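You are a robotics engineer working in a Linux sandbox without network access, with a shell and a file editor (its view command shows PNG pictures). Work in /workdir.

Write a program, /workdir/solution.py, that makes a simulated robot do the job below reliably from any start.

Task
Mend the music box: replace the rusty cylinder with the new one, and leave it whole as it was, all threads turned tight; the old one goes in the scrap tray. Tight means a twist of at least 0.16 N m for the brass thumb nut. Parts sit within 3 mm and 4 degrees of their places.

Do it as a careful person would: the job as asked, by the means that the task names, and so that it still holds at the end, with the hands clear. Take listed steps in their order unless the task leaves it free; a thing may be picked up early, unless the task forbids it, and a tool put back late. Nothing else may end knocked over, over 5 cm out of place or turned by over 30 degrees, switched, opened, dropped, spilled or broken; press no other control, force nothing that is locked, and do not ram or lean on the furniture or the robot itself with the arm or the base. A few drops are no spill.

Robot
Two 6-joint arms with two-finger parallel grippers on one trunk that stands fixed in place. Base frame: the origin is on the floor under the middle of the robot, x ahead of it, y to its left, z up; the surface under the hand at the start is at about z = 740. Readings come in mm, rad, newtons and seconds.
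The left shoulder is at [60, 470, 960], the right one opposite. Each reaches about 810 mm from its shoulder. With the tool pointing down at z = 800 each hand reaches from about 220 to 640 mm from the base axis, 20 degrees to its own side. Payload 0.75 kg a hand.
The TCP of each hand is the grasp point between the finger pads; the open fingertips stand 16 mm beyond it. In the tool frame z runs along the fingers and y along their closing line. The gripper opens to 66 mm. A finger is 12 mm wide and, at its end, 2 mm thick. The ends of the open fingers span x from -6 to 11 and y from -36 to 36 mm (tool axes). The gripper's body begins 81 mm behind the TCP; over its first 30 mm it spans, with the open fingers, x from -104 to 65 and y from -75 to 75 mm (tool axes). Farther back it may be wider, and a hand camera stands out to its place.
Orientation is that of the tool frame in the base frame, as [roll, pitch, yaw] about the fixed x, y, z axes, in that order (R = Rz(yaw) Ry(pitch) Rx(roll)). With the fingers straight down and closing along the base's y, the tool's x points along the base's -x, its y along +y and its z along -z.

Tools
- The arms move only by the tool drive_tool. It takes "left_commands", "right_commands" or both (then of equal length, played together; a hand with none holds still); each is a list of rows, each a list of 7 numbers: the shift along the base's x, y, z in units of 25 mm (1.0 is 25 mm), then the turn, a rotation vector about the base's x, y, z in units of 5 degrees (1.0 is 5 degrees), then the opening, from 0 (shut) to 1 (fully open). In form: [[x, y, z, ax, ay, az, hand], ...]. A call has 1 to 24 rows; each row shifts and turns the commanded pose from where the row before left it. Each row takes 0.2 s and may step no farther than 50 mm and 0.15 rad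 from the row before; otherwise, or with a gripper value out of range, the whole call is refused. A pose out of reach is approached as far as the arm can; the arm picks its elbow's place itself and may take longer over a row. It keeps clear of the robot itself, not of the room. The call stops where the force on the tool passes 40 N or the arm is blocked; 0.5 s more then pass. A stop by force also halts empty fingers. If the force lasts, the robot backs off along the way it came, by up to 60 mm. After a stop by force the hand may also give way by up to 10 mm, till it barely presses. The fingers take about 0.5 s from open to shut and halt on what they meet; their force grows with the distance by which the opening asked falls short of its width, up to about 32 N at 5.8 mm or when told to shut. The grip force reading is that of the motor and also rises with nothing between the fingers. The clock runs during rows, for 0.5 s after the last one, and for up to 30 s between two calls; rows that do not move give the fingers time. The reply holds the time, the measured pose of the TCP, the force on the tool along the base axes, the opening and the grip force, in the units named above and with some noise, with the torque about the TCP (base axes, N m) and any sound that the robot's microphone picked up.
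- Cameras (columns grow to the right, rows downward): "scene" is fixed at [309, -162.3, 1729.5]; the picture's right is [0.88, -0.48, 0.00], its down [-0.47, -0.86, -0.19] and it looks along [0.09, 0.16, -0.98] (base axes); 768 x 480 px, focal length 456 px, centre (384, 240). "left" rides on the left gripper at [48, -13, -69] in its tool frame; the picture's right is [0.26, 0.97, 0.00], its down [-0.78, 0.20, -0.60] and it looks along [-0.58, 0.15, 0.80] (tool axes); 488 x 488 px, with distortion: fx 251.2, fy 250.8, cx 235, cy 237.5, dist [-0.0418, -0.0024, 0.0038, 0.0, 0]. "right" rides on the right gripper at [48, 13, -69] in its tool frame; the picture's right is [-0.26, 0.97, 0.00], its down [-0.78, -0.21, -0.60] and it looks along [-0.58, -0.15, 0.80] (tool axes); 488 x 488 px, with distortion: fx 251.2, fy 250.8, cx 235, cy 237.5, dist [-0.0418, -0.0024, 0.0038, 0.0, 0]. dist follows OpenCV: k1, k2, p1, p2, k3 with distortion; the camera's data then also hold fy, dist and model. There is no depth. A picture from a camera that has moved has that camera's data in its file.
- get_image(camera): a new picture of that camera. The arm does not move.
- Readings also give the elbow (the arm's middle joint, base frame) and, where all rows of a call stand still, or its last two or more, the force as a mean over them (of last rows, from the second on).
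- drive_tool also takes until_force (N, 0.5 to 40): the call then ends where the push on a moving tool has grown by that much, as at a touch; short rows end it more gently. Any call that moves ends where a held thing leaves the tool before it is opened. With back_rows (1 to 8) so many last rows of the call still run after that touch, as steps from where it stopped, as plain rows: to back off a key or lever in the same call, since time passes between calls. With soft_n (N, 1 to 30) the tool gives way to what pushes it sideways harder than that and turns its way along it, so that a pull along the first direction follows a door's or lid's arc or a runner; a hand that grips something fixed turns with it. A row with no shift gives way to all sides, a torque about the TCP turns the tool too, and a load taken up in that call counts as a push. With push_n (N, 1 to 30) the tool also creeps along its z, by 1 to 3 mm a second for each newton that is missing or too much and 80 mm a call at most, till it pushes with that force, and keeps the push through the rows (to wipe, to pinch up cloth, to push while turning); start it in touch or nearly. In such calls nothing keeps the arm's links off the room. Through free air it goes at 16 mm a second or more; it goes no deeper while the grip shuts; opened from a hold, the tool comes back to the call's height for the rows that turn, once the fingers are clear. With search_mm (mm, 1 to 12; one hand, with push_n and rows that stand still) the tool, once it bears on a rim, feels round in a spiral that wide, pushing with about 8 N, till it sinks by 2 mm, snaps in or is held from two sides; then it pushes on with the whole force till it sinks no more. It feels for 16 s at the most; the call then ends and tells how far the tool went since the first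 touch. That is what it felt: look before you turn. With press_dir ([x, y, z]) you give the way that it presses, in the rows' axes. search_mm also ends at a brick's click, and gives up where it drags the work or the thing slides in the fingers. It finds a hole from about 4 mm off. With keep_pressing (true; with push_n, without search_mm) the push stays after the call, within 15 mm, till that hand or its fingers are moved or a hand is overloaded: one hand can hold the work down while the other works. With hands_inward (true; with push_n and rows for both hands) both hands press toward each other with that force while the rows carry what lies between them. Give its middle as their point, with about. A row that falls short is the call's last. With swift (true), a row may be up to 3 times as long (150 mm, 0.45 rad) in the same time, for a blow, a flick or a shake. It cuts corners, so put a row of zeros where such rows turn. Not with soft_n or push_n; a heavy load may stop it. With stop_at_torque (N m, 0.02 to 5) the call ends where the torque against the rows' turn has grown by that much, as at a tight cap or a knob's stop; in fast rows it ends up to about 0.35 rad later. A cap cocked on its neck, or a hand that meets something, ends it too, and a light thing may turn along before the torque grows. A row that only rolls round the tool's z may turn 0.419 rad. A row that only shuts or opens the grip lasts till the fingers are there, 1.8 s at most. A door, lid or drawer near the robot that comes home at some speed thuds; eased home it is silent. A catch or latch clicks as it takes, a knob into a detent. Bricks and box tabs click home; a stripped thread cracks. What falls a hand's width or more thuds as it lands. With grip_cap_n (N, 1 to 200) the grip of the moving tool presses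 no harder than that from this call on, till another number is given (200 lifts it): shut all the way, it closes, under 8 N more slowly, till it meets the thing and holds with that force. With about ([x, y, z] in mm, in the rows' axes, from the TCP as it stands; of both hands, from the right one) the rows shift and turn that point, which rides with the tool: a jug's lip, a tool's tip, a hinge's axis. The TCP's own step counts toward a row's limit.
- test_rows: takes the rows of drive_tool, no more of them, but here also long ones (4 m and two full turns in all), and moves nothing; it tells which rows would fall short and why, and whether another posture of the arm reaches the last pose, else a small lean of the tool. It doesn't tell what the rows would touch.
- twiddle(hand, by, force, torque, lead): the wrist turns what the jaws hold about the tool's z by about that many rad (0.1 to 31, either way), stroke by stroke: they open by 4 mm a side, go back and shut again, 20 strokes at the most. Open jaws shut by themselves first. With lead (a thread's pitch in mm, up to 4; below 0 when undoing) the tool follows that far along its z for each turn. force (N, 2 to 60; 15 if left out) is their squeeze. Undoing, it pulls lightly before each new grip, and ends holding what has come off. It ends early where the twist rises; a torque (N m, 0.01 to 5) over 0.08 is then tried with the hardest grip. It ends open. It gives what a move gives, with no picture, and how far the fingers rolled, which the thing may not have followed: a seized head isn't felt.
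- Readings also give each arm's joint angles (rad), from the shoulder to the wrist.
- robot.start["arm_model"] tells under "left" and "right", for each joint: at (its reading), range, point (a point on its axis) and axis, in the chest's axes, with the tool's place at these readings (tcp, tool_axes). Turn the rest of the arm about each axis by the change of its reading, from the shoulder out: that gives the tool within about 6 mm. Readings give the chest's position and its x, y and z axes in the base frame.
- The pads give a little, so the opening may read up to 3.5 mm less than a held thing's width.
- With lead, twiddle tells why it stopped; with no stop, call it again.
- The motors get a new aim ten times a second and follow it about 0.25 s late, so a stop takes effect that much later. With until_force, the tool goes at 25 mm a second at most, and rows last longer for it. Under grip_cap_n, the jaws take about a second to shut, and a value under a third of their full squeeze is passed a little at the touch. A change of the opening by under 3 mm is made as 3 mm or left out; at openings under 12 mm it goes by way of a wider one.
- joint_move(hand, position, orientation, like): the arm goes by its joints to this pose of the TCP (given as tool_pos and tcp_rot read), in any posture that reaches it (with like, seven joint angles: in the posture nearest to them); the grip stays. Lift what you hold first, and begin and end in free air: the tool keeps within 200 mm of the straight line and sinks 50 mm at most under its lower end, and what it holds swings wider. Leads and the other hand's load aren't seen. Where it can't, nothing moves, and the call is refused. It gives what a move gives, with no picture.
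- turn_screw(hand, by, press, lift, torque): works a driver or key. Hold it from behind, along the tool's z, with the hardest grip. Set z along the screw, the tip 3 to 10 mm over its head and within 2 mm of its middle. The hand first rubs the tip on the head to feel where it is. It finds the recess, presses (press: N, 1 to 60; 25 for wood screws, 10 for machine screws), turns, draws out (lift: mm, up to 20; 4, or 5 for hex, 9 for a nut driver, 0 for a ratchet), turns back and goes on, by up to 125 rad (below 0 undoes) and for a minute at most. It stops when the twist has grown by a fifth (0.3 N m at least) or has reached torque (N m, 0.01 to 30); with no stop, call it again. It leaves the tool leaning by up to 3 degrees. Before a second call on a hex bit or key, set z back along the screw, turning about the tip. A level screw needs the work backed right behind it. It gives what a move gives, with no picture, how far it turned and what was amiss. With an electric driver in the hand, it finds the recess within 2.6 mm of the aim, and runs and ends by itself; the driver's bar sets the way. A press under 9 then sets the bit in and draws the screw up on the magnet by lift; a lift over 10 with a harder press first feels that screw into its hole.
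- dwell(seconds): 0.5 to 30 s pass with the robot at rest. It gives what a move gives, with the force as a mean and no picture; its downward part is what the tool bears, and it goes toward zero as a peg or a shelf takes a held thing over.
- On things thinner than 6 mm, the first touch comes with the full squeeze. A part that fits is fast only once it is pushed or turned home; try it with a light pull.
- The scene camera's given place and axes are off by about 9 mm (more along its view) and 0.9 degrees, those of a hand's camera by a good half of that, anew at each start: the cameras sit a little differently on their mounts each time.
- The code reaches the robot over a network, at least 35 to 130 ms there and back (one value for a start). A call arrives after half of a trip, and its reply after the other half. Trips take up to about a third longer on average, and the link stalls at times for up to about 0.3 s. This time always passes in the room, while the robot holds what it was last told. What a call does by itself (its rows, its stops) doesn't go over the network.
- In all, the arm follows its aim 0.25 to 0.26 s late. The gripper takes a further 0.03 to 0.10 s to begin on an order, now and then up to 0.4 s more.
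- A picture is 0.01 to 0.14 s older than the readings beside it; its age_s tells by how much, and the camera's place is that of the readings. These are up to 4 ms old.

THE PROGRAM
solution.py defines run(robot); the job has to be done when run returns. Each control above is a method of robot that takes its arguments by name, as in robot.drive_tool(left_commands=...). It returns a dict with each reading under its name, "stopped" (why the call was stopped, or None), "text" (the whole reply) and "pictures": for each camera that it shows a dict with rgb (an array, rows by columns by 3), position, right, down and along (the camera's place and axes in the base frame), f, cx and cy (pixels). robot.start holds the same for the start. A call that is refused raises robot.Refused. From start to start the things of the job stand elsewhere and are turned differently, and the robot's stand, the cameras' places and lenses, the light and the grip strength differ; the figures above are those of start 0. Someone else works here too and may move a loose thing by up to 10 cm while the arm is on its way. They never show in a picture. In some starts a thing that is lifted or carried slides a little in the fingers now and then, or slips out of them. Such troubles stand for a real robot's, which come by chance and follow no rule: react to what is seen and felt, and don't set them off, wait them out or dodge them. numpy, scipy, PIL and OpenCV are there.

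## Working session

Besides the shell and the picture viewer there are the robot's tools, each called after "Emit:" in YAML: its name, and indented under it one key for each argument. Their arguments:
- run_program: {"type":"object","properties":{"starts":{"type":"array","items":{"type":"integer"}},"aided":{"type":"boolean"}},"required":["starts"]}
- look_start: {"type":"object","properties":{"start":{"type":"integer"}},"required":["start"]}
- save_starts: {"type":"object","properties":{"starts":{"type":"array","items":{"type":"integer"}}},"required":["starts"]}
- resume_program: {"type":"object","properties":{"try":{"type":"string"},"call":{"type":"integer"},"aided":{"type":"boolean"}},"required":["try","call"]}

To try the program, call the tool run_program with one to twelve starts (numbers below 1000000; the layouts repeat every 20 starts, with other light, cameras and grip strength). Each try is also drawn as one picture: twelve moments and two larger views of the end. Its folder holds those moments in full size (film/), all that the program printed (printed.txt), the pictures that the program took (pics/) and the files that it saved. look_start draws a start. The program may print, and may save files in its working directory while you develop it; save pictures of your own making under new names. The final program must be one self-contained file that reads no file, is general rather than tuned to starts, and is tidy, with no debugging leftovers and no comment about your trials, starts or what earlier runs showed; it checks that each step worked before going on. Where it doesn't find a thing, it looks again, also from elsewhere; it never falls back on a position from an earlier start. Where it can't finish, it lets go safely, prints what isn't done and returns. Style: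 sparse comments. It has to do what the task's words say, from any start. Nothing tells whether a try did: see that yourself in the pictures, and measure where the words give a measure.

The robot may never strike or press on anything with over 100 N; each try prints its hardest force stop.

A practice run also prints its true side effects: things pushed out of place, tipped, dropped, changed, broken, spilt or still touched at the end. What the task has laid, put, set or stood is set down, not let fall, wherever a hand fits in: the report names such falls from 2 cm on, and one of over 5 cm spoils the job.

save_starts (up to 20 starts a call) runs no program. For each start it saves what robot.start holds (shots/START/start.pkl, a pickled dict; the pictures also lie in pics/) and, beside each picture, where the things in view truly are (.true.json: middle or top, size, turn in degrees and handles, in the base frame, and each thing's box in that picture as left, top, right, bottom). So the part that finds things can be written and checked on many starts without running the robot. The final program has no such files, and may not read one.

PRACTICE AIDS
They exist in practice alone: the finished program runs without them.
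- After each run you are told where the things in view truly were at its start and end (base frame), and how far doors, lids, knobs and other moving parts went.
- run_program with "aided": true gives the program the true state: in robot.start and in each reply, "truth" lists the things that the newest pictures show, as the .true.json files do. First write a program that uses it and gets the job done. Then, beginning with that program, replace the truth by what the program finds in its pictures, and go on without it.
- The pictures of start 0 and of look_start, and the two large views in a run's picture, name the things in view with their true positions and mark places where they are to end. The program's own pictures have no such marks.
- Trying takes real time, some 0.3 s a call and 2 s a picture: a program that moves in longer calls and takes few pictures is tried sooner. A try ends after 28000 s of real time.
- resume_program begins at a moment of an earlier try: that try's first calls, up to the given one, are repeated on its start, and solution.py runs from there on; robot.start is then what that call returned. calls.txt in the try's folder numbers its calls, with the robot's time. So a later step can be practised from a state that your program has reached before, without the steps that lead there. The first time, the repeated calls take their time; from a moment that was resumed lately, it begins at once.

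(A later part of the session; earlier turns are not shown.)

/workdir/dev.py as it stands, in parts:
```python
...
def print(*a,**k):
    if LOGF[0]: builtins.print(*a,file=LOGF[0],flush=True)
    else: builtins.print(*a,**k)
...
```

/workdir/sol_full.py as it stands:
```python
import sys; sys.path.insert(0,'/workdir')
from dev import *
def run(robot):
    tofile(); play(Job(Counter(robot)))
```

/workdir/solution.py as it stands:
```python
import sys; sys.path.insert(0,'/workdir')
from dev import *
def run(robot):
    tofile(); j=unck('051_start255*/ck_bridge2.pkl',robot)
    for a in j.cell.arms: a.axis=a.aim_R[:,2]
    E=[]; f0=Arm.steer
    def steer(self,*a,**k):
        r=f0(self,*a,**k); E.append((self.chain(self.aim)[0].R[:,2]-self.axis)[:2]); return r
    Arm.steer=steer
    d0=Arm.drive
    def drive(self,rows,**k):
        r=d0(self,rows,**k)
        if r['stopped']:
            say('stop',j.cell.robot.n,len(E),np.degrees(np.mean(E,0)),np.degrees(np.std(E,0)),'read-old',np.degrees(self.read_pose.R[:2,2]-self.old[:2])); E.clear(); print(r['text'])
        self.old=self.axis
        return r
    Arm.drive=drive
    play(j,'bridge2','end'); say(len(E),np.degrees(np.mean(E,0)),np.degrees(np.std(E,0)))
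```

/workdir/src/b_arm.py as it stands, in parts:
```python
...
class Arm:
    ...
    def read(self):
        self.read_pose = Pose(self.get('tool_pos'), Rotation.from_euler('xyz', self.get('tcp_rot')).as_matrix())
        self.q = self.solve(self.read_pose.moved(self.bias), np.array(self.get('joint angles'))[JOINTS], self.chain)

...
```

```bash
cd /workdir; cat src/e_bench.py
```

```text
# A way to hold a part: the tool's pose in the part's axes, the width held, the opening to go round it,
# and how the closing pads will turn the part.
Grip = collections.namedtuple('Grip', 'cost tool width opening skew', defaults=[Pose()])


class Part:
    """A loose thing. It lies by itself or rides with a carrier: a hand or another part."""

    def __init__(self, name, shape, period, seat=None, rests=(Pose(),), loose=(0, 1, 0)):
        """period: the yaw after which it looks the same; loose: how it can turn between the pads."""
        self.name, self.shape, self.period, self.seat, self.rests = name, shape, period, seat, rests
        self.loose = np.r_[1, 0, 1, loose]
        self.lever = np.abs(shape.skin[:, 0]).max()
        self.middle = (shape.skin[:, 2].min() + shape.skin[:, 2].max()) / 2 * UP
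        self.carrier = self.local = self.grip = None
        self.lost, self.least_share = False, 0.33

    @property
    def pose(self):
        return self.carrier.pose * self.local if self.carrier else self.local

    @property
    def as_held(self):
        return self.grip._replace(cost=0, tool=self.local.inv())

    def set(self, pose, carrier=None):
        self.carrier, self.local = carrier, carrier.pose.inv() * pose if carrier else pose

    def spread(self, size, play=0.0):
        """Freedom to shift by size on its support, and by play off it."""
        turns = np.array([play * (self.shape is not CYLINDER), play, size]) / max(self.lever, 25)
        return np.r_[size, size, play, turns]

    def apart(self, a, b):
        if not self.period:
            return np.linalg.norm(a([0 * UP, 2 * self.middle]) - b([0 * UP, 2 * self.middle]), axis=1).max()
        return np.linalg.norm(a(self.shape.skin) - b(self.shape.skin), axis=1).max()


def backed(pose, distance):
    return pose * Pose((0, 0, -distance))


def colours(views, points):
    return np.vstack([view.sample(uv)[view.sees(uv)] for view in views for uv in [view.project(points)]])


def drum_hue(views, pose):
    """About 0.2 for rust and 0.6 for brass."""
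    c = colours(views, pose(list(itertools.product(range(-28, 39, 6), (-6, 0, 6), [0]))))
    return np.median(np.arctan2(c[:, 1] - c[:, 2], c[:, 0] - c[:, 2])) if len(c) else np.pi


class Bench:
    """What is known of the things on the board, and how the hands get about among them."""

    def __init__(self, robot):
        self.cell = Cell(robot)
        self.case = Part('case', CASE, 2 * np.pi)
        self.cover = Part('cover', COVER, np.pi, COVER_SEAT, loose=(1, 1, 1))
        self.bridge = Part('bridge', BRIDGE, np.pi, BRIDGE_SEAT, BRIDGE_RESTS)
        self.nuts = [Part('thumb nut', NUT, 0, seat, NUT_RESTS, (0, 0, 0)) for seat in NUT_SEATS]
        self.old, self.new = [Part(f'{age} cylinder', CYLINDER, 2 * np.pi, CYLINDER_SEAT, [LYING])
                              for age in ('rusty', 'new')]
        self.tray = Part('scrap tray', TRAY, np.pi)
        self.parts = [self.case, self.cover, self.bridge, *self.nuts, self.old, self.new, self.tray]
        self.overviews, self.bad_spots, self.busy = [], [], None

    def others(self, *without):
        return [(p.shape, p.pose) for p in self.parts if p.local and not p.lost and p not in without]

    def things(self, *without):
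        return [(FITTINGS, Pose()), (BACKDROP, Pose()), (TRUNK, self.cell.base)] + self.others(*without)

    def group(self, part):
        """The part with all that moves along with it."""
        root = self.case if part.carrier is self.case else part
        return [p for p in self.parts if root in (p, p.carrier)]

    def held(self, arm):
        return next((p for p in self.parts if p.carrier is arm), None)

    def nearest_arm(self, point):
        return min(self.cell.arms, key=lambda arm: np.linalg.norm(arm.foot - point[:2]))

    def fit(self, part, views, guess, spread, frame=None):
        along = [p for p in self.group(part) if p is not part and part in (self.case, self.cover)]
        things = [(p.shape, guess * part.pose.inv() * p.pose) for p in along] + self.others(part, *along)
        frame = frame or flat(*guess(part.middle), guess.yaw)
        return Fit(views, part.shape, guess, spread, things + [(FITTINGS, Pose())], frame)

    def floor(self, part, point):
        """The level on which a part would lie there: table, board or tray."""
        if part.seat and self.tray.local and np.all(np.abs(self.tray.pose.inv()(point)[:2]) < (92, 52)):
            return MAT_Z + TRAY_FLOOR
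        return ground(point)

    def guesses(self, part, views, centre, radius):
        """Level poses in which a part might lie near centre: on the board, on the case or in its seat."""
        others, box = self.others(*self.group(part)), (centre[:2] - radius, centre[:2] + radius)
        levels, floor, guesses = [0], self.floor(part, centre), []
        if part is self.cover:
            levels = [0, COVER_SEAT.p[2]] if self.case.local else [COVER_SEAT.p[2]]
        if part.seat and self.case.local and CASE.distance(self.case.pose.inv()([centre]))[0] < radius + 30:
            levels += CASE_LEVELS if part is not self.cover else ()
            seat = self.case.pose * part.seat.raised(6.5 * (part in self.nuts))
            guesses += [seat] if np.abs(seat.p - centre)[:2].max() < radius + 15 else []
        for level in levels:
            found = scan(views, part.shape, [rest.raised(floor + level) for rest in part.rests], *box, part.period,
                         others)[:12]
            found += [guess * flat(0, 0, 0, np.pi) for guess in found[:2] if part.period > np.pi]
            guesses += [guess.raised(self.floor(part, guess.p) - floor) for guess in found
                        if not level or not self.case.local or clearance([(part.shape, guess)], others) < 4]
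        if part is self.new:
            guesses += [flat(*cradle, yaw) for cradle in CRADLES for yaw in (-np.pi / 2, np.pi / 2)
                        if np.abs(cradle - centre)[:2].max() < radius + 15]
        return [guess for guess in guesses if clearance([(part.shape, guess)], others) > -7]

    def search_askew(self, part, views, centre, radius, hints):
        """Matches for a part that leans on something. As they are free to turn, they count for a little less."""
        things, fits = self.things(part), []

        def gap(pose):
            return min(clearance([(part.shape, pose)], things), headroom([(part.shape, pose)]))

        found = scan(views[-1:], part.shape, [pose.raised(MAT_Z) for pose in LEANING[part.shape]],
                     centre[:2] - radius, centre[:2] + radius, part.period, self.others(part), 4)
        found = [guess for guess in found[:50] if abs(gap(guess)) < 16][:10]
        for guess in [*hints, *found, *(guess * flat(0, 0, 0, np.pi) for guess in found[:3] if part.period > np.pi)]:
            sight = unit(views[-1].pose.p - guess(part.middle))
            across = unit(np.cross(sight, guess.R[:, 0]))
            fit = self.fit(part, views, guess, (5, 5, 12, 0.15 * (part.shape is not CYLINDER), 0.12, 0.05),
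                           Pose(guess(part.middle), np.c_[np.cross(across, sight), across, sight]))
            fit.share -= 0.05
            fits += [fit] if abs(gap(fit.pose)) < 7 else []
        return fits

    def search(self, part, views, centre, radius, hints=()):
        """Matches for a part near centre, the best first, one for each place."""
        def merit(fit):
            return fit.share * min(fit.count / (0.45 * len(part.shape.points)), 1)

        guesses = self.guesses(part, views, centre, radius) if views else []
        fits = [self.fit(part, views, guess, part.spread(5)) for guess in guesses]
        if views and part.local and part.shape in LEANING and all(merit(f) < 0.47 for f in fits):
            hints = [*hints, *(fit.pose for fit in sorted(fits, key=merit)[-2:])]
            fits += self.search_askew(part, views, centre, min(radius, 130), hints)
        if part.shape is CYLINDER:
            fits = [f for f in fits if abs(drum_hue(views, f.pose) - (0.07 if part is self.old else 0.77)) < 0.35]
        taken, matches = [pose(part.middle) for shape, pose in self.others(part) if shape is part.shape], []
        for fit in sorted(fits, key=merit, reverse=True):
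            if all(np.linalg.norm(fit.pose(part.middle) - point) > 18 for point in taken):
                taken.append(fit.pose(part.middle))
                matches.append(fit)
        return matches

    def accept(self, part, fit, least):
        if fit.share < least or fit.count < 40:
            return False
        pose = fit.pose
        if part.local and part.period == np.pi and abs(wrap(pose.yaw - part.pose.yaw)) > np.pi / 2:
            pose = pose * flat(0, 0, 0, np.pi)
        if part.carrier is self.case:
            under = pose * part.local.inv()
            self.case.set(flat(*under.p[:2], self.case.pose.p[2], under.yaw))
        part.set(pose, part.carrier)
        part.lost = False
        return True

    def look_at(self, arm, point, distance, turn=0.0, slant=-0.2):
        """Takes a picture in which the point lies clear of the fingers."""
        held = self.held(arm)
        movers = [(hand_shape(round(FULL_OPEN)), Pose())] + ([(held.shape, held.local)] if held else [])
        leans = sorted(np.arange(-0.2, 0.7, 0.16), key=lambda lean: abs(lean - slant))
        for more, swing, lean in itertools.product((0, 40, 80), (turn, turn / 2), leans):
            tool = hand_down((0, 0, 0), arm.bearing(point) + swing, lean)
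            tool.p = point - (distance + more) * unit(tool.R @ (-0.25, 0, 1)) - tool(arm.mount().p)
            tool.p[2] = max(tool.p[2], 815 if self.case.local and not (held or self.cover.lost) else 905)
            if arm.stretch(tool) < 570 and arm.joints_for(tool) is not None and clearance(
                    [(shape, tool * at) for shape, at in movers], self.things(held)) > 18:
                arm.grip = 0.0 if held else 1.0
                self.travel(arm, tool)
                return [arm.look()]
        return []

    def examine(self, arm, part, fit):
        """Looks at a match from above and from two sides. Gives the best match there with the pictures."""
        views = []
        for turn, slant in ((0, -0.2), (1.1, 0.28), (-1.1, 0.28)):
            point = fit.pose(part.middle)
            views += self.look_at(arm, point, 130 + 0.6 * part.lever, turn, slant)
            fit = next(iter(self.search(part, views, point, 26, [fit.pose])), None)
            if fit is None or fit.share < 0.27:
                return []
        askew = self.fit(part, views, fit.pose, part.spread(6, 10))
        askew = self.fit(part, views, askew.pose, part.spread(3, 4))
        askew.share -= 0.07
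        return [(askew if askew.share > fit.share and fit.share < 0.45 else fit, views)]

    def find(self, arm, part, centre, radius, views=()):
        """Searches near centre, then all over the board, asking less as it goes on. Gives close pictures."""
        views, tried, matches = list(views), [], []
        board = sorted(itertools.product((-90, 90), range(-350, 560, 180), [MAT_Z]),
                       key=lambda place: np.linalg.norm(place - centre))
        places = [(centre, None)] * bool(views) + [(centre + (dx, dy, 0), turn) for dx, dy, turn in (
            (0, 0, 0), (40, -60, 0.6), (40, 60, -0.6), (-80, 0, 0))] + [(np.array(place), 0) for place in board]
        for n, (place, turn) in enumerate(places):
            if turn is not None:
                arm = arm if self.held(arm) or n < 4 else self.handiest(place)
                views = views[-1:] + self.look_at(arm, place, 230 + 0.6 * part.lever, turn)
            least = max((0.41 if part.period else 0.45) - 0.025 * n, 0.33)
            for fit in self.search(part, views, place, max(radius, min(50 * n, 180)))[:3]:
                point = fit.pose(part.middle)
                if fit.share > 0.3 and all(np.linalg.norm(point - other) > 20 for other in tried):
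                    tried.append(point)
                    matches += self.examine(arm if self.held(arm) else self.handiest(point), part, fit)
                for match, close in sorted(matches, key=lambda item: -item[0].share):
                    if self.accept(part, match, least):
                        return close
        raise Failed(f'the {part.name} is not to be found')

    def handiest(self, point):
        """The hand at work, unless the point lies too far from it."""
        if self.busy and np.linalg.norm(self.busy.foot - point[:2]) < 600:
            return self.busy
        return self.nearest_arm(point)

    def track(self, arm, part, size=4.0, view=None):
        """Looks at a resting part, or at the case it sits in. Tells how far off it was thought to be."""
        part = part if part is self.cover else part.carrier or part
        view, before = view or arm.look(), part.pose
        fit = self.fit(part, [view], before, part.spread(size)).temper(part.spread(0.4))
        if fit.share < 0.4:
            wide = self.fit(part, [view], before, part.spread(14))
            fit = wide if wide.share > fit.share + 0.06 else fit
        if self.accept(part, fit, part.least_share - 0.07 * (self.held(arm) is self.cover)):
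            return part.apart(part.pose, before)
        self.find(arm, part, before(part.middle) * (1, 1, 0) + MAT_Z * UP, 120, [view])
        if part.apart(part.pose, fit.pose) < 2:
            part.least_share = max(fit.share - 0.05, 0.15)
        return np.inf

    def feel(self, arm):
        part = self.held(arm)
        if part and arm.opening < part.grip.width - 5:
            part.set(part.pose)
            part.lost = True
            raise Failed(f'the {part.name} has slipped from the fingers')

    def inspect(self, arm, view):
        """Finds how the held part sits in the fingers."""
        self.feel(arm)
        part = self.held(arm)
        fit = self.fit(part, [view], part.pose, part.loose * (2, 0, 3, 0.02, 0.05, 0.05), view.tool)
        fit.temper((0.6, 0, 4.0, 0.005, 0.008, 0.008))
        if fit.share < 0.45:
            wide = self.fit(part, [view], part.pose, part.loose * (8, 0, 8, 0.05, 0.3, 0.15), view.tool)
            fit = wide if wide.share > fit.share + 0.05 else fit
        if fit.share > 0.25:
            part.set(fit.pose, arm)

    def route(self, arm, stops, q, movers):
        """The least gap on straight ways from joints q through these poses."""
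        things, least = self.things(self.held(arm)), 40.0
        for stop in stops:
            a, goal = arm.true_chain(q)[0], arm.joints_for(stop)
            n = int(max(np.linalg.norm(stop.p - a.p) / 15, np.abs(goal - q).max() / 0.12)) + 2
            for t in np.linspace(0, 1, n):
                tool = Pose(a.p + t * (stop.p - a.p), arm.true_chain(q + t * (goal - q))[0].R)
                placed = [(shape, tool * at) for shape, at in movers]
                least = min(least, clearance(placed, things, 20), headroom(placed))
            q = goal
        return least

    def travel(self, arm, goal):
        """Goes to a pose by the lowest way that keeps the hand and its load clear of everything."""
        if arm.joints_for(goal) is None:
            raise Failed(f'the {arm.name} hand cannot reach its work')
        if self.busy not in (None, arm):
            self.retire(self.busy)
        part, start, self.busy = self.held(arm), arm.pose, arm
        movers = [(hand_shape(round(max(arm.opening, arm.grip * FULL_OPEN))), Pose())]
        movers += [(part.shape, part.local)] if part else []
        stops = [goal]
        if self.route(arm, stops, arm.q, movers) < 12:
            for level in np.arange(max(start.p[2], goal.p[2]), 1050, 12):
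                stops = [self.above(arm, start, level), self.above(arm, goal, level), goal]
                if self.route(arm, stops[1:2], arm.joints_for(stops[0]), movers) > 14:
                    break
        for stop in stops:
            if np.abs(stop.minus(arm.pose) / [3, 3, 3, 0.02, 0.02, 0.02]).max() > 1:
                stopped = arm.move(stop, step=20.0 if part else 30.0)
                self.feel(arm)
                if stopped:
                    raise Failed(f'the {arm.name} hand was stopped on its way')

    def above(self, arm, pose, level):
        """The pose lifted to a level, and drawn in as far as the arm's reach asks."""
        pose = pose.raised(level - pose.p[2])
        for _ in range(40):
            if arm.stretch(pose) < 594 and arm.joints_for(pose) is not None:
                return pose
            pose = pose.moved(np.r_[unit(arm.foot - pose.p[:2]) * (4 if arm.stretch(pose) > 400 else -4), 0])
        raise Failed(f'the {arm.name} hand finds no way')

    def retire(self, arm):
        arm.grip = 1.0
        self.travel(arm, self.cell.base * hand_down((300, 330 if arm is self.cell.left else -330, 1000), 0))

    def effort(self, arm, part, pose, grip, room=0):
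        """What speaks against a grip on a part at a pose: a stretched arm, or other things close to the hand."""
        tool = pose * grip.tool
        hand = [(hand_shape(round(grip.opening + room)), tool)]
        q = arm.joints_for(tool) if arm.stretch(tool.raised(50)) < 597 and headroom(hand) > 0.5 else None
        if q is None:
            return np.inf
        gap = min(clearance(hand, self.things(part), 8), headroom(hand))
        cramp = np.maximum(0.25 - np.minimum(q - arm.limits[:, 0], arm.limits[:, 1] - q), 0).sum()
        cramp += 3 * max(0.4 - q[4], 0)
        return (max(arm.stretch(tool) - 540, 0) / 25) ** 2 + max(6 - gap, 0) ** 2 / 6 + 14 * max(-gap, 0) + 10 * cramp

    def best_grip(self, arm, part, grips, poses, room=0):
        """The grip that costs least at all these poses of the part, with its cost."""
        least, best = np.inf, grips[0]
        for grip in sorted(grips, key=lambda grip: grip.cost):
            if grip.cost < least:
                cost = grip.cost + sum(self.effort(arm, part, pose, grip, room) for pose in poses)
                least, best = min((least, best), (cost, grip), key=lambda item: item[0])
        return least, best

    def reach_for(self, arm, part, grips, then=()):
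        """Puts the open fingers round a part, looking again on the way. then: poses it is to be brought to."""
        tilt, blocked = part.pose.tilt, 0
        for _ in range(6):
            cost, grip = self.best_grip(arm, part, grips, [part.pose, *then])
            if cost > 100 or blocked > 2 or abs(part.pose.tilt - tilt) > 0.25:
                break
            arm.grip, part.grip = 1.0, grip
            self.travel(arm, self.within_reach(arm, part.pose * grip.tool, 60))
            if self.track(arm, part) > 10:
                continue
            arm.grip = grip.opening / FULL_OPEN
            arm.move(backed(part.pose * grip.tool, 26), step=12.0)
            if self.track(arm, part, 2.0) > 5:
                continue
            roomy = self.effort(arm, part, part.pose, grip) < 5
            if self.approach(arm, part.pose * grip.tool, 13.0 if roomy else 24.0):
                return
            arm.move(backed(part.pose * grip.tool, 30), step=6.0)
            alike = [g.width == grip.width and np.abs(g.tool.R - grip.tool.R).max() < 0.15 for g in grips]
            grips, blocked = [g._replace(cost=g.cost + 8 * same) for g, same in zip(grips, alike)], blocked + 1
        raise Failed(f'the {arm.name} hand does not get round the {part.name}')

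    def within_reach(self, arm, tool, distance):
        return self.above(arm, backed(tool, distance), backed(tool, distance).p[2])

    def close(self, arm, part):
        arm.set_grip(0)
        if abs(arm.opening - part.grip.width) > 3:
            arm.rest()
        return abs(arm.opening - part.grip.width) < 3

    def back_off(self, arm, opening):
        arm.set_grip(opening)
        arm.move(self.within_reach(arm, arm.pose, 35), step=12.0)
        arm.grip = 1.0
        arm.move(self.within_reach(arm, arm.pose, 25))

    def let_go(self, arm, part, pose=None, carrier=None):
        part.set(pose or part.pose, carrier)
        self.back_off(arm, part.grip.opening)

    def pick(self, arm, part, grips, then=(), rise=25):
        for _ in range(4):
            self.reach_for(arm, part, grips, then)
            if self.close(arm, part):
                off = (arm.pose.inv() * part.pose * part.grip.tool).minus(Pose())
                part.set(arm.pose * Pose().moved(off * part.loose) * part.grip.skew * part.grip.tool.inv(), arm)
                self.inspect(arm, arm.look())
                return self.lift(arm, rise)
            self.back_off(arm, max(part.grip.opening, arm.opening + 6))
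        raise Failed(f'the fingers do not close on the {part.name}')

    def lift(self, arm, rise):
        start, part = arm.pose, self.held(arm)
        for height, step in ((min(rise, 16), 3.0), (rise, 12.0)):
            if start.p[2] + height > arm.pose.p[2] + 4:
                stopped = arm.move(self.above(arm, start, start.p[2] + height), step=step)
                self.feel(arm)
                if stopped:
                    arm.move(start, step=3.0)
                    self.let_go(arm, part)
                    raise Failed(f'the {part.name} does not come free')

    def creep(self, arm, goal, way=-UP, push=3.5, guided=1.0, beyond=4.0, play=0 * UP):
        """Goes on to a pose in short steps, till something holds the hand back by push. Tells how far is left.

        On the last, guided stretch it steers only along the direction play."""
        friction, force, left = [0.0], 0.0, (goal.p - arm.pose.p) @ way
        for _ in range(60):
            if force > push or left < -beyond:
                break
            e = goal.minus(arm.pose) - np.r_[left * way, 0, 0, 0]
            step = 0.6 * e * (np.abs(e) > [0.3, 0.3, 0.3, 0.009, 0.009, 0.003]) * (force < 2.5)
            if left <= guided:
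                step = np.r_[step[:3] @ play * play, 0, 0, 0]
            stopped = arm.nudge(step + np.r_[np.clip(left / 3, 1.2, 2.5) * way, 0, 0, 0])
            self.feel(arm)
            left, before = (goal.p - arm.pose.p) @ way, left
            if stopped:
                return left
            force = -arm.force @ way - max(np.median(friction[-5:]), 0)
            if before - left > 0.8 and force < push + 3:
                friction.append(-arm.force @ way)
                force = 0.0
        if force > 2:
            arm.nudge(np.r_[(1 - force) / 2.2 * way, 0, 0, 0])
        return left

    def approach(self, arm, goal, distance=9.0):
        """Brings the open fingers the last way to a pose; tells whether nothing was in their way."""
        return (arm.move(backed(goal, distance), step=4.0) is None
                and self.creep(arm, goal, goal.R[:, 2], 6.0, 0.0, -0.9) < 1.5)

    def clutter(self, points):
        """The share of these points at which the first pictures do not show plain wood."""
        c = colours(self.overviews, points)
        plain = (c[:, 0] > 1.08 * c[:, 2]) & (c[:, 1] > c[:, 2]) | (c[:, 1] > 240)
        return 1 - plain.sum() / max(len(c), len(points) / 2)

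    def free_spot(self, part, near, turns, holds, keep_free=(), rest=None):
        """A roomy place near a point where the part can lie, and where each (arm, grips) can get at it."""
        things, skin = self.things(part) + self.bad_spots + list(keep_free), part.shape.skin
        rest = rest or part.rests[0]
        taken = np.vstack([pose(shape.skin) for shape, pose in things])
        taken = cKDTree(taken[taken[:, 2] < MAT_Z + rest(skin)[:, 2].max() + 12, :2])
        outline = skin[::len(skin) // 40]
        ranked = []
        for x, y, turn in itertools.product(range(-170, 171, 12), range(-400, 600, 12), turns):
            if all(230 < np.hypot(*(arm.foot - (x, y))) < 570 for arm, _ in holds):
                spot = flat(x, y, ground((x, y)), part.pose.yaw + turn) * rest
                out = off_mat(spot(outline))
                if out.max() < -10 or (part is self.cover and out.min() > 12):
                    room = min(taken.query(spot(outline)[:, :2], distance_upper_bound=40)[0].min(),
                               np.abs(out).min() + 18)
                    cost = np.hypot(*(near[:2] - (x, y))) + 30 * abs(turn) + 0.3 * max(40 - room, 0) ** 2
                    ranked += [(cost, spot)] if room > 8 else []
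        best = (np.inf, None)
        for cost, spot in sorted(ranked, key=lambda item: item[0]):
            cost += 1000 * self.clutter(spot(outline * (1.1, 1.1, 0))) if off_mat(spot.p) > 0 else 0
            if cost < best[0] and clearance([(part.shape, spot)], things) > 6:
                cost += 40 * sum(self.best_grip(arm, part, grips, [spot], 14)[0] for arm, grips in holds)
                best = min(best, (cost, spot), key=lambda item: item[0])
        if best[1] is None:
            raise Failed(f'there is no room to put the {part.name} down')
        return best[1]

    def put(self, arm, part, spot):
        """Sets the held part down, lets go and looks where it has come to rest."""
        self.travel(arm, spot.raised(25) * part.local.inv())
        self.inspect(arm, arm.look())
        tool = spot * part.local.inv()
        reached = arm.joints_for(tool.raised(9)) is not None
        if reached:
            arm.move(tool.raised(9), step=4.0)
        if not reached or self.creep(arm, tool) > 6:
            self.bad_spots.append((part.shape, spot))
            self.lift(arm, 25)
            raise Failed(f'something is in the way of the {part.name}')
        part.set(spot.moved(part.pose.minus(spot) * (1, 1, 0, 0, 0, 1)))
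        if part is self.bridge and spot.tilt > 0.05:
            # The loosened fingers draw the tilted bridge up and over its balance.
            arm.set_grip(part.grip.width + 4.5)
            drawn = arm.pose.moved(-20 * unit(arm.pose.R[:, 2] * (1, 1, 0)))
            arm.move(self.above(arm, drawn, drawn.p[2] + 9), step=4.0)
        self.let_go(arm, part)
        if spot.tilt < 0.05:
            self.track(arm, part)
        else:
            self.find(arm, part, spot.p, 60, [arm.look()])

    def seat(self, arm, part, entry, clear, rest=0.0, yaw=0.0):
        """Lowers the held part onto its seat in the case. It enters at height entry and comes to rest at rest."""
        def goal(height, trial=(0, 0, 0)):
            seat = flat(*trial[:2], height) * part.seat * flat(0, 0, 0, yaw + trial[2] / part.lever)
            return self.case.pose * seat * part.local.inv()

        def check(size):
            view = arm.look()
            self.inspect(arm, view)
            return self.track(arm, self.case, size, view) < 6

        for trial in 1.1 * np.vstack([np.zeros((2, 3)), np.kron(np.eye(3)[[1, 0, 2]], [[1], [-1]])]):
            if np.linalg.norm((goal(0).p - arm.pose.p)[:2]) > 8:
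                self.travel(arm, goal(clear))
                if not check(4.0):
                    continue
            arm.move(goal(entry + 13, trial), step=5.0)
            if check(2.0):
                play = self.case.pose.R[:, 0] * (part.shape is CYLINDER)
                left = self.creep(arm, goal(rest, trial), push=7.0, guided=entry - rest + 0.6, play=play)
                if left < 1.4 + (entry - rest) / 8:
                    return
                self.lift(arm, entry + 22 - rest - left)
        raise Failed(f'the {part.name} does not go into its place')

    def install(self, arm, part, entry, clear):
        """Seats the held part, lets go and looks whether it lies in its place."""
        self.seat(arm, part, entry, clear)
        self.let_go(arm, part, self.case.pose * part.seat, self.case)
        views, case = [arm.look()], self.case
        self.accept(case, self.fit(case, views, case.pose, case.spread(2)).temper(case.spread(0.4)), 0.36)
        fit = self.fit(part, views, part.pose, part.spread(3, 4)).temper(part.spread(0.5, 0.3) + (1.5, 0, 0, 0, 0, 0))
        if fit.share < 0.3 or part.apart(fit.pose, part.pose) > 2.2:
            part.set(fit.pose)
            self.find(arm, part, part.pose.p, 40, views)
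            if part.apart(part.pose, case.pose * part.seat) > 2.2:
                raise Failed(f'the {part.name} does not lie in its place')
            part.set(case.pose * part.seat, case)
```

```bash
cd /workdir; cat src/f_job.py
```

```text
NUT_GRIP = (0, 0, 29.5)
NUT_GRIPS = [Grip(cost, hand_down(NUT_GRIP, heading), 24.8, opening)
             for cost, opening in ((0, 36), (3, 30)) for heading in np.arange(12) * np.pi / 6]
MOST_LEAN = 0.72
STROKE = 5.3
LIFT = 11.5
TWIST_WANTED, TWIST_ENOUGH = 0.22, 0.185


def cylinder_grips(shifts=(0, -10, 10, -20, 20)):
    return [Grip(cost + abs(x) / 10, hand_down((2 + x, 0, 11), heading), 25.4, opening)
            for cost, opening in ((0, 38), (3, 31)) for x in shifts for heading in (0, np.pi)]


def bridge_grips(leans=(0,)):
    return [Grip(5 * abs(lean), backed(hand_down((0, 0, 19.5), heading, lean), 9.0), 11.4, 30)
            for heading in (0, np.pi) for lean in leans]


def fallen_bridge_grips(pose):
    """Grips round the beam from the side that is up, also shifted or leaning to keep clear of other things."""
    quarter, grips = np.round(np.arctan2(*pose.R[2, 1:]) * 2 / np.pi), []
    width = 8.2 if quarter % 2 else 11.4
    for x, lean, skew, depth, (cost, room), heading in itertools.product(
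            (0, -12, 12, -24, 24), (0, -0.2, 0.2, -0.4, 0.4), (0, -0.22, 0.22), (9, 12, 14), ((0, 18), (3, 9)),
            (0, np.pi)):
        beam = Pose((x, 0, 19.4), rot([-quarter * np.pi / 2, 0, 0])) * hand_down((0, 0, 0), heading, lean)
        tool = backed(beam * Pose(R=rot([skew, 0, 0])), depth)
        cost += abs(x) / 2.5 + 5 * abs(lean) + 25 * abs(skew) + depth - 9
        grips.append(Grip(cost, tool, width, width + room, backed(beam, depth).inv() * tool))
    return grips


def fallen_nut_grips(tilt):
    """Grips across the head or stem of a nut tipped about its y axis. Leaning ones let the hand turn it farther."""
    grips = []
    for (cost, height, width, opening), lean, depth, heading in itertools.product(
            ((0, 21.4, 24.8, 36), (3, 21.4, 24.8, 30), (2, 7.0, 14.3, 23)),
            (MOST_LEAN, 0.6, 0.4, 0.2, 0, -0.35, -0.65), (8, 12), (0, np.pi)):
        if height > 16 or tilt - lean > 1.55:
            cost += 30 * (max(tilt - lean, MOST_LEAN) - max(tilt - MOST_LEAN, MOST_LEAN)) + abs(lean) + (depth - 8) / 2
            tool = Pose(height * UP, rot([0, lean - tilt, 0])) * hand_down(depth * UP, heading) * Pose((-2.5, 0, 0))
            grips.append(Grip(cost, tool, width, opening))
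    return grips


class Job(Bench):
    def __init__(self, robot):
        super().__init__(robot)
        self.arm, self.helper = self.cell.arms
        self.home = self.stand = self.way = None

    def steps(self):
        first, second = self.nuts
        return [('find the music box, the new cylinder and the tray', self.survey),
                ('take the cover off', self.take_cover_off),
                ('draw the case within reach', lambda: self.slide_case(self.stand)),
                ('undo the first thumb nut', lambda: self.unscrew(first)),
                ('undo the second thumb nut', lambda: self.unscrew(second)),
                ('take the bridge off', self.take_bridge_off),
                ('put the rusty cylinder in the scrap tray', self.scrap_old),
                ('fit the new cylinder', self.fit_new),
                ('fit the bridge', self.fit_bridge),
                ('tighten the first thumb nut', lambda: self.screw_on(first)),
                ('tighten the second thumb nut', lambda: self.screw_on(second)),
                ('slide the case back', lambda: self.slide_case(self.home)),
                ('put the cover on', self.fit_cover),
                ('take the hands away', lambda: self.retire(self.busy))]

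    def attempt(self, step):
        """Does a step. After a mishap it frees the hands, finds what has fallen and starts the step over."""
        for tries_left in range(5, -1, -1):
            try:
                self.free_hands()
                for part in self.parts:
                    if part.lost:
                        below = part.pose(part.middle) * (1, 1, 0) + MAT_Z * UP
                        self.find(self.handiest(below), part, below, 130)
                return step()
            except Exception as mishap:
                if not tries_left:
                    raise Failed(str(mishap)) from mishap
                print(f'Starting the step over: {mishap}')

    def free_hands(self):
        for arm in self.cell.arms:
            self.feel(arm)
            if self.held(arm):
                self.park(self.held(arm), arm.pose.p)
            elif arm.grip < 1:
                self.back_off(arm, max(arm.opening + 12 * (arm.grip == 0), 30))

    def give_up(self):
        """Puts down what is held, at the worst straight below the hand, and takes the hands away."""
        for again in range(3):
                for arm in filter(self.held, self.cell.arms if again else ()):
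                    self.creep(arm, arm.pose.raised(TABLE_Z - arm.pose.p[2]))
                    self.held(arm).set(self.held(arm).pose)
                self.free_hands()
                return self.busy and self.retire(self.busy)

    def survey(self):
        self.overviews = self.overviews or self.cell.locate()
        self.find(self.helper, self.tray, np.array([0, -230, MAT_Z]), 220)
        self.find(self.helper, self.new, np.array([-40, -230, MAT_Z]), 220, [self.helper.view])
        views = self.find(self.arm, self.cover, np.array([20, 100, MAT_Z + 100]), 200)
        under = self.cover.pose * COVER_SEAT.inv()
        fits = [self.fit(self.case, views, flat(*under.p[:2], MAT_Z, under.yaw + turn), self.case.spread(1.5))
                for turn in (0, np.pi)]
        self.case.set(max(fits, key=lambda f: f.share).pose)
        for part in (self.cover, self.bridge, self.old, *self.nuts):
            part.set(self.case.pose * part.seat, self.case)
        self.plan()

    def plan(self):
        """Chooses where the case is to stand for the work. Drawn straight across its length, it would tip."""
        self.home = self.stand = self.case.pose
        self.way = [(CASE, self.home)]
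        tools = [seat * hand_down(NUT_GRIP, 0) for seat in NUT_SEATS] + [CYLINDER_SEAT * cylinder_grips()[0].tool]
        things = self.things(*self.group(self.case), self.cover)
        corners = np.array(list(itertools.product((-119, 143), (-60, 60), [0])))
        room = min(12, clearance(self.way, things) - 0.5)
        inward = unit(np.r_[self.arm.foot - self.home.p[:2], 0])

        def cost(shift):
            stretch = max(self.arm.stretch(self.home.moved(shift) * tool) for tool in tools)
            askew = max(abs(unit(shift) @ self.home.R[:, 1]) - 0.72, 0) + max(0.72 - unit(shift) @ inward, 0)
            return (max(stretch - 550, 0) / 4) ** 2 + np.linalg.norm(shift) * 0.5 + (40 + 1000 * askew) * shift.any()

        for shift in sorted(np.array(list(itertools.product(range(-200, 41, 8), range(-40, 241, 8), [0]))), key=cost):
            way = [(CASE, self.home.moved(shift * t)) for t in np.linspace(1, 0, 7)]
            if not shift.any() or off_mat(way[0][1](corners)).max() < 0 and clearance(way, things) > room:
                self.stand, self.way = way[0][1], way
                return

    def fetch(self, arm, part, grips, then=(), rise=25):
        """Picks a part up. If it lies out of this hand's reach, the other one first puts it between them."""
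        if part.shape is not CYLINDER:
            self.stand_up(part, grips)
        elif not part.carrier:
            self.roll_to_suit(self.nearest_arm(part.pose.p), part, grips)
        other = self.helper if arm is self.arm else self.arm
        if self.nearest_arm(part.pose.p) is other and self.best_grip(arm, part, grips, [part.pose])[0] > 8:
            self.pick(other, part, grips, rise=rise)
            holds = [(other, [part.as_held]), (arm, grips[:2])]
            between = (arm.foot + other.foot) / 2 + (200, 0)
            self.put(other, part, self.free_spot(part, between, np.pi / 8 * np.arange(-6, 7), holds))
        self.pick(arm, part, grips, then, rise)

    def roll_to_suit(self, arm, cylinder, grips):
        """A cylinder looks the same however it is rolled: takes it to be rolled as suits the hand."""
        roll = np.arctan2(cylinder.pose.R[2, 1], cylinder.pose.R[2, 2])
        poses = [cylinder.pose * Pose(R=rot([angle - roll, 0, 0])) for angle in (0, -0.3, 0.3, -0.56, 0.56)]
        cylinder.set(min(poses, key=lambda pose: 6 * pose.tilt + self.best_grip(arm, cylinder, grips, [pose])[0]))

    def fallen_grips(self, part):
        if part is self.bridge:
            return fallen_bridge_grips(part.pose)
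        tilt = part.pose.tilt
        if 0.3 < tilt < 2.9:
            part.set(Pose(part.pose.p, rot(np.arctan2(*part.pose.R[1::-1, 2]) * UP) @ rot([0, tilt, 0])))
            spins = [(10 * abs(spin), spin) for spin in (0, -0.3, 0.3, -0.55, 0.55)]
        else:
            spins = [(0, spin) for spin in np.arange(8) * np.pi / 4]
        return [grip._replace(cost=grip.cost + cost, tool=flat(0, 0, 0, spin) * grip.tool)
                for grip in fallen_nut_grips(tilt) for cost, spin in spins]

    def best_arm(self, part, grips):
        """The least cost at which a hand can take a part, and that hand."""
        return min(((self.best_grip(arm, part, grips, [part.pose])[0] + 4 * (arm is self.helper), arm)
                    for arm in self.cell.arms), key=lambda item: item[0])

    def stand_up(self, part, usual_grips):
        """Sets a fallen nut or bridge upright and in the clear, in as many goes as the wrist needs."""
        for goes in range(6):
            upright = part.pose.tilt < (0.1 if part is self.bridge else 0.3)
            if part.carrier or upright and (goes or self.best_arm(part, usual_grips)[0] < 12):
                return
            grips = self.fallen_grips(part)
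            self.pick(self.best_arm(part, grips)[1], part, grips)
            self.park(part, part.pose.p)
        raise Failed(f'the fallen {part.name} does not stand up')

    def knob_grips(self):
        out = self.arm.bearing(self.case.pose.p) - self.case.pose.yaw
        return [Grip(6 * lean + abs(turn), backed(hand_down((0, 0, 87.7), out + turn, lean), 3.3), 20.0, 46)
                for lean in (0, 0.12, 0.24, 0.36, 0.48) for turn in (0, -0.5, 0.5)]

    def park(self, part, near):
        """Puts a held part aside, out of the way of the work to come."""
        arm, keep_free = part.carrier, [(hand_shape(50), self.stand * CYLINDER_SEAT * cylinder_grips()[0].tool)]
        turns, rest, holds = 0.4 * np.arange(-4, 5) if part.period else [0], None, []
        if part is self.cover:
            near, keep_free = np.array([20, MAT_CENTRE[1] + MAT_HALF[1] + 70]), keep_free + self.way
        elif part is self.bridge and part.local.tilt < 2.2:
            roll = np.arctan2(*-part.local.R[2, 1:])
            part.grip = part.grip._replace(opening=part.grip.width + 8)
            turns = np.pi / 6 * np.arange(-5, 7)
            lean, height = (0.62, 9) if abs(roll) > 2.3 else (MOST_LEAN, 0)
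            rest = tipped(BRIDGE, roll - np.sign(roll) * lean).raised(height)
        elif part in self.nuts and part.local.tilt < 2.9:
            part.local = part.local * flat(0, 0, 0, np.arctan2(*part.local.R[2, 1::-1]))
            turns = np.pi / 6 * np.arange(-5, 7)
            rest = tipped(NUT, pitch=max(np.pi - part.local.tilt - MOST_LEAN, 0))
            if rest.tilt > 0.3:
                next_grips = fallen_nut_grips(rest.tilt)[:2]
                holds = [(arm, [grip._replace(tool=grip.tool.moved(25 * rest.R[2])) for grip in next_grips])]
        self.put(arm, part, self.free_spot(part, near, turns, [(arm, [part.as_held])] + holds, keep_free, rest))

    def take_cover_off(self):
        self.pick(self.arm, self.cover, self.knob_grips(), rise=80 if self.cover.carrier else 40)
        self.plan()
        self.park(self.cover, None)

    def slide_case(self, goal):
        """Draws the case over the board by its bridge."""
        arm, case = self.arm, self.case
        for _ in range(3):
            if np.linalg.norm(goal.p - case.pose.p) < 18:
                return
            grips = bridge_grips((0, 0.15, -0.15, 0.3, -0.3, 0.45, -0.45))
            self.reach_for(arm, self.bridge, grips, [goal * BRIDGE_SEAT])
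            if self.close(arm, self.bridge):
                self.draw(goal)
                arm.relax()
            self.let_go(arm, self.bridge, carrier=case)
            self.track(arm, case)
        if np.linalg.norm(goal.p - case.pose.p) > 30:
            raise Failed('the case does not slide')

    def draw(self, goal):
        """The hand bears half the weight, so that the board stays put, and leads sideways, where the arm is soft."""
        arm, case, level = self.arm, self.case, self.arm.pose.p[2]
        way = unit(goal.p - case.pose.p)
        for _ in range(90):
            before, left = arm.pose, goal.p - case.pose.p
            out = unit(np.r_[before.p[:2] - arm.foot, 0])
            axes = np.array([out, np.cross(UP, out), UP]).T
            if left @ out * np.sign(way @ out) < 1.0:
                return
            aim, pull = unit(left + 8 * way) @ axes, -arm.force @ axes
            lead = (6.5 * aim + LIFT * UP - pull) * (0, 2.2, 0.2)
            lead[2] = min(lead[2], level + 3.5 - before.p[2])
            step = aim * min(np.linalg.norm(left), 8) * (abs(lead[1]) < 7 and lead[2] < 1.2)
            turn = np.clip(0.3 * wrap(goal.yaw - case.pose.yaw), -0.012, 0.012) * step.any()
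            stopped = arm.nudge(np.r_[axes @ (step + lead), 0, 0, turn * (abs(arm.get('torque')[2]) < 0.2)])
            moved = (arm.pose.p - before.p) * (1, 1, 0)
            if stopped or abs(arm.opening - self.bridge.grip.width) > 1.3:
                return
            if np.linalg.norm(moved) > 1:
                view = arm.snap()
                shift = self.cell.follow_board(arm, view, moved)
                if off_mat(self.cover.pose.p) > 0:
                    self.cover.set(shift * self.cover.pose)
                case.set(shift * case.pose.moved(moved))
                if not self.accept(case, self.fit(case, [arm.look(view)], case.pose, case.spread(4)), 0.3):
                    return

    def wrist_at(self, point, angle):
        """The upright tool at a point, turned so that the last joint stands at this angle."""
        tool = hand_down(point, self.arm.bearing(point))
        q = self.arm.joints_for(tool)
        if q is None:
            raise Failed('a thumb nut is out of reach')
        return hand_down(point, self.arm.bearing(point) + angle - q[5])

    def on_stud(self, nut):
        """Whether a nut is on its stud. If so, it goes with the case."""
        off = (self.case.pose * nut.seat).inv() * nut.pose
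        if np.linalg.norm(off.p[:2]) > 3 or abs(off.p[2] - 3) > 5.5 or off.tilt > 0.25:
            return False
        nut.set(self.case.pose * nut.seat.raised(off.p[2]), self.case)
        return True

    def reach_for_stud(self, nut, angle):
        tool = nut.pose.inv() * self.wrist_at(nut.pose(NUT_GRIP), angle)
        self.reach_for(self.arm, nut, [NUT_GRIPS[0]._replace(tool=tool)])

    def regrip(self, nut, angle):
        """Lets go of a nut on its stud, winds the wrist back above it and takes it again. Tells how high it stands."""
        arm = self.arm
        arm.set_grip(NUT_GRIPS[0].opening)
        arm.move(arm.pose.raised(19), step=8.0)
        if abs(angle - arm.q[5]) > 0.05:
            arm.roll(angle - arm.q[5])
        self.track(arm, self.case, 1.5)
        fit = self.fit(nut, [arm.view], nut.pose, (0.5, 0.5, 2.0, 0, 0, 0))
        nut.local = nut.local.raised(0.5 * (fit.pose.p[2] - nut.pose.p[2]))
        tool = self.wrist_at(nut.pose(NUT_GRIP), angle)
        if np.linalg.norm((tool.p - arm.pose.p)[:2]) > 12 or not self.approach(arm, tool):
            arm.move(arm.pose.raised(19), step=8.0)
            self.reach_for_stud(nut, angle)
        if not self.close(arm, nut):
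            nut.set(nut.pose)
            nut.lost = True
            raise Failed('the fingers do not close on a thumb nut')
        return nut.local.p[2] - nut.seat.p[2]

    def comes_off(self):
        """Tries the held nut with a light pull."""
        arm, start = self.arm, self.arm.pose
        arm.move(start.raised(1.5))
        for _ in range(8):
            if arm.force[2] < -7.5:
                break
            if arm.pose.p[2] > start.p[2] + 4:
                return True
            arm.nudge(np.r_[1.5 * UP, 0, 0, 0])
        arm.relax()
        return False

    def unscrew(self, nut):
        if self.on_stud(nut):
            self.turn_off(nut)
        else:
            self.fetch(self.arm, nut, NUT_GRIPS)
        self.park(nut, self.case.pose(nut.seat.p) + (0, 140, 0))

    def turn_off(self, nut):
        arm = self.arm
        self.reach_for_stud(nut, -STROKE / 2)
        for _ in range(14):
            height = self.regrip(nut, -STROKE / 2)
            arm.roll(STROKE)
            nut.local = nut.seat.raised(min(height + STROKE / 2 / np.pi, 6.5))
            grip = arm.pose.inv() * nut.pose
            if height > 4.9 and self.comes_off():
                nut.set(arm.pose * grip, arm)
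                return self.lift(arm, 20)
        raise Failed('a thumb nut does not come off')

    def take_bridge_off(self):
        self.fetch(self.arm, self.bridge, bridge_grips(), rise=30)
        self.park(self.bridge, self.case.pose.p + (0, 140, 0))

    def scrap_old(self):
        arm, old = self.helper, self.old
        self.fetch(arm, old, cylinder_grips([0]) if old.carrier else cylinder_grips(), rise=40)
        for _ in range(3):
            self.travel(arm, self.within_reach(arm, self.tray_spot() * old.local.inv(), 70))
            if self.track(arm, self.tray) < 10:
                break
        self.put(arm, old, self.tray_spot())
        self.track(arm, self.tray, view=arm.view)
        if np.any(np.abs((self.tray.pose.inv() * old.pose)([(-58, 0, 0), (58, 0, 0)])) > (94, 54, 26)):
            raise Failed('the rusty cylinder does not lie in the tray')

    def tray_spot(self):
        tray, old = self.tray.pose, self.old
        beds = [tray * flat(x, y, TRAY_FLOOR, yaw) * LYING
                for x, y, yaw in itertools.product((0, -15, 15), (0, -12, 12), (0, np.pi))]
        return min(beds, key=lambda bed: self.effort(self.helper, old, bed, old.as_held)
                   + np.linalg.norm(bed.p[:2] - tray.p[:2]) / 10 + 0.1 * abs(wrap(bed.yaw - old.pose.yaw)))

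    def fit_new(self):
        self.fetch(self.arm, self.new, cylinder_grips(), [self.case.pose * CYLINDER_SEAT])
        self.install(self.arm, self.new, 19, 45)

    def fit_bridge(self):
        self.fetch(self.arm, self.bridge, bridge_grips(), [self.case.pose * BRIDGE_SEAT])
        self.install(self.arm, self.bridge, 13, 30)

    def start_nut(self, nut):
        """Sets a nut on its stud and gives it a first turn, till it holds against a light pull."""
        arm = self.arm
        self.fetch(arm, nut, NUT_GRIPS)
        for _ in range(4):
            tool = self.wrist_at((self.case.pose * nut.seat)(NUT_GRIP), STROKE / 2)
            self.seat(arm, nut, 8, 30, 6.5, (tool * nut.local).yaw - self.case.pose.yaw)
            arm.nudge(np.r_[-1.5 * UP, 0, 0, 0])
            arm.roll(-STROKE, stop_at_torque=0.12)
            self.feel(arm)
            if not self.comes_off():
                return nut.set(self.case.pose * nut.seat.raised(5.7), self.case)
            self.lift(arm, 20)
        raise Failed('a thumb nut does not take on its thread')

    def twist(self):
        readings = [self.arm.get('torque')[2]]
        for _ in range(2):
            self.arm.rest(1)
            readings.append(self.arm.get('torque')[2])
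        return np.mean(readings)

    def tighten(self, idle):
        """Turns the held nut on in small steps till it is tight or the pads slip. Tells the twist reached."""
        arm, twists = self.arm, [0.0]
        start = arm.pose
        for _ in range(20):
            arm.roll(-0.05)
            twists.append(self.twist() - idle)
            if np.mean(twists[-2:]) > TWIST_WANTED or np.linalg.norm((arm.pose.p - start.p)[:2]) > 2.0:
                break
        return np.convolve(twists, [0.5, 0.5], 'valid').max()

    def screw_on(self, nut):
        arm, idle, stops = self.arm, [0.03], 0
        if self.on_stud(nut) and nut.local.p[2] < nut.seat.p[2] + 4.5:
            self.reach_for_stud(nut, STROKE / 2)
        else:
            if nut.carrier:
                self.unscrew(nut)
            self.start_nut(nut)
        for _ in range(18):
            height = self.regrip(nut, STROKE / 2)
            if stops and height < 1.3:
                if self.tighten(max(np.median(idle), 0.02)) > TWIST_ENOUGH:
                    return self.let_go(arm, nut, carrier=self.case)
                continue
            if stops > 2:
                self.unscrew(nut)
                raise Failed('a thumb nut binds on its thread')
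            start = arm.q[5]
            stops = stops + 1 if arm.roll(-STROKE, 0.4 if height > 1.6 else 0.13, stop_at_torque=0.08) else 0
            nut.local = nut.seat.raised(max(height - (start - arm.q[5]) / 2 / np.pi, 0))
            if height > 1.6 and not stops:
                idle.append(self.twist())
        raise Failed('a thumb nut does not turn tight')

    def fit_cover(self):
        self.pick(self.arm, self.cover, self.knob_grips(), [self.case.pose * COVER_SEAT])
        self.install(self.arm, self.cover, 6.2, 80)


def run(robot):
    job = Job(robot)
    steps = job.steps()
    for done, (_, step) in enumerate(steps):
        try:
            job.attempt(step)
        except Failed as reason:
            job.give_up()
            print(f'Gave up: {reason}. Not done: {"; ".join(what for what, _ in steps[done:])}.')
            return
    print('The music box is mended and the rusty cylinder is in the scrap tray.')
```

```bash
cd /workdir; ls runs | tail -20; ls runs | wc -l; df -h /workdir | tail -1; cat digest.py; cat rollstat.py; cat tr.py
```

```text
043_start240
044_start244
045_start240
046_start250
047_start252
048_start241
049_start243
050_start241
051_start253
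051_start254
051_start255
051_start256
051_start257
051_start258
051_start259
051_start260
052_start257
053_start259
054_start256
055_start255
97
/dev/vda        252G   28G   54G  35% /
"""short digest of a run's log: python3 digest.py 029_start200"""
import sys,re,glob
for pat in sys.argv[1:]:
  for d in sorted(glob.glob(f'/workdir/runs/{pat}*')):
    print('=====',d[14:]); out=[]
    for l in open(d+'/log.txt'):
        l=l.rstrip()
        m=re.match(r'   fit v(\d+) (.{8}) s(\S+) share (\S+) n +(\d+) d (.*)',l)
        if m:
            d_=[float(x) for x in m[6].replace('|','').split()]; s=float(m[3]); sh=float(m[4])
            if s!=5 and s!=1.5 and (max(map(abs,d_[:3]))>4 or max(map(abs,d_[3:]))>4 or sh<.27): out.append('[v%s %s s%g %.2f %s]'%(m[1],m[2].strip(),s,sh,' '.join('%.0f'%x for x in d_)))
        elif l.startswith('== checkpoint'): w=l.split(); print(w[2],w[4],' '.join(out),end=' | '); out=[]
        elif 'stopped' in l and 'torque' not in l: out.append('STOP '+l.split()[0]+l[l.index('stopped')+7:][:70])
        elif l.startswith(' > reach_for'): out.append('R')
        elif l.startswith(' > find'): out.append('FIND')
        elif l.startswith(' < creep'):
            x=float(l.split()[-1])
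            if abs(x)>1.5: out.append('left%.1f'%x)
        elif l.startswith('height'): out.append('h%.1f'%float(l.split()[1]))
        elif l.startswith('twists'): out.append('tw'+' '.join(l[l.index('[')+1:l.index(']')].split()[-3:])+' g'+l.split()[-1])
        elif l.startswith('  look'):
            w=l.split()
            if int(w[3])<100 or float(w[4])<.75: out.append('(%s grid %s %s)'%(w[1],w[3],w[4]))
        elif l.startswith('! examine'): out.append('ex '+' '.join(l[10:l.index('[')].split()[-3:]))
        elif l.startswith('! found'): out.append('' if 'tilt 0' in l or l.endswith('tilt 1') else l)
        elif l.startswith('! installed'): out.append('off'+l.split()[-5]+'/'+l.split()[-3])
        elif l.startswith('! case'): out.append('case'+'/'.join(re.findall(r'0\.\d+',l)))
        elif l.startswith(('FAILED','step','!')): out.append(l)
    print(' '.join(out))
import sys,glob,re,numpy as np
for pat in sys.argv[1:]:
  for d in sorted(glob.glob(f'runs/{pat}*')):
    prev=None; R={1:[],-1:[]}
    for l in open(d+'/log.txt'):
        m=re.match(r'  c(\d+) t\d+ l n(\d+) p +(\S+) +(\S+) +(\S+) tilt (\S+) q5 +(\S+) op (\S+) F +(\S+) +(\S+) +(\S+)',l)
        if not m: continue
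        v=[float(x) for x in m.groups()]
        if prev and v[1]==14 and 22<v[7]<26 and abs(v[6]-prev[6])>4:
            R[int(np.sign(v[6]))].append((v[5],np.hypot(v[8],v[9]),np.hypot(v[2]-prev[2],v[3]-prev[3])))
        prev=v
    print(d[5:],' | '.join('n%2d tilt %.1f/%.1f F %.1f/%4.1f d %.1f/%.1f'%(len(a),*np.c_[np.mean(a,0),np.max(a,0)].ravel()) for a in R.values() if a))
"""trace of a run's log without the noise: python3 tr.py RUN [from] [n]"""
import sys,glob,re
L=open(glob.glob(f'/workdir/runs/{sys.argv[1]}*')[0]+'/log.txt').read().split('\n'); out=[]
for i,l in enumerate(L):
    if l.startswith(('! found','! mishap',' > pick',' > put',' > seat',' < creep','FAILED','== ')) or 'stopped' in l: out.append(l[:120])
    elif l.startswith(' > reach_for'): out.append(l)
    elif l.startswith('  look'): v=l.split()[1]
    elif l.startswith(' > lift') : out.append(' > lift '+v+' '+[x for x in L[:i] if re.match(r'  c\d',x)][-1][:90])
a=int(sys.argv[2]) if len(sys.argv)>2 else 0; n=int(sys.argv[3]) if len(sys.argv)>3 else 60
print('\n'.join(out[a:a+n]))
```

```bash
cd /workdir; python3 - <<'E'
import glob,re,numpy as np
H=[]
for d in sorted(glob.glob('runs/0[3-5]*')):
    try: L=open(d+'/log.txt').read().split('\n')
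    except: continue
    h=[]
    for l in L:
        if l.startswith('height'): h.append(float(l.split()[1]))
        elif l.startswith('twists') and h: H.append((round(h[-1],2),d[5:]))
a=np.array([x for x,_ in H]); print(len(a),a.mean(),a.std(),np.percentile(a,[0,5,25,50,75,95,100]))
print(sorted(H)[-8:])
E
python3 digest.py 053 | tr '|' '\n' | tail -12 | cut -c1-700; cp sol_full.py solution.py
```

```text
94 0.6343617021276596 0.3604062675401319 [-0.25   -0.047   0.37    0.675   0.8875  1.164   1.29  ]
[(1.14, '041_start414'), (1.15, '038_start221'), (1.15, '038_start231'), (1.19, '037_start217'), (1.19, '051_start258'), (1.2, '039_start245'), (1.27, '037_start218'), (1.29, '053_start259')]
===== 053_start259
mishap6 1091 FIND ex n473 0.42 t180 ex n532 0.46 t180 ! found thumb nut [ 65.44 391.32 759.45] tilt 180 R FIND ex n514 0.46 t180 ! found thumb nut [137.84 291.82 759.45] tilt 180 R [v221 thumb nu s14 0.37 -0 -0 0 0 0 11] left-2.6 [v222 thumb nu s8 0.20 0 -4 -14 0 0 0] FIND ex n584 0.51 t90 ! found thumb nut [-119.45  164.94  759.  ] tilt 90 R FIND ex n486 0.63 t0  R STOP c1091 in row 4 (left hand): the held thing left the tool; the commanded pos ! mishap in on0 Failed('the thumb nut has slipped from the fingers') call 1091 
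 mishap7 1119 FIND ex n486 0.63 t0  R STOP c1119 in row 11 (left hand): the held thing left the tool; the commanded po ! mishap in on0 Failed('the thumb nut has slipped from the fingers') call 1119 
 mishap8 1446 FIND ex n635 0.45 t71 ! found thumb nut [-150.85  249.42  757.47] tilt 71 R FIND ex n497 0.60 t0  R h6.0 h5.5 h4.8 h4.1 h3.5 h2.5 h1.8 h1.5 h1.3 h1.3 R h1.3 h2.0 h3.0 h3.7 h4.8 left-1.8 h5.8 h6.6 h6.7 ! mishap in on0 Failed('a thumb nut binds on its thread') call 1446 
 on0 1581 R h6.1 h5.5 h4.7 h3.7 h2.9 h2.4 h1.6 h1.3 tw0.273 g33.2 
 
```

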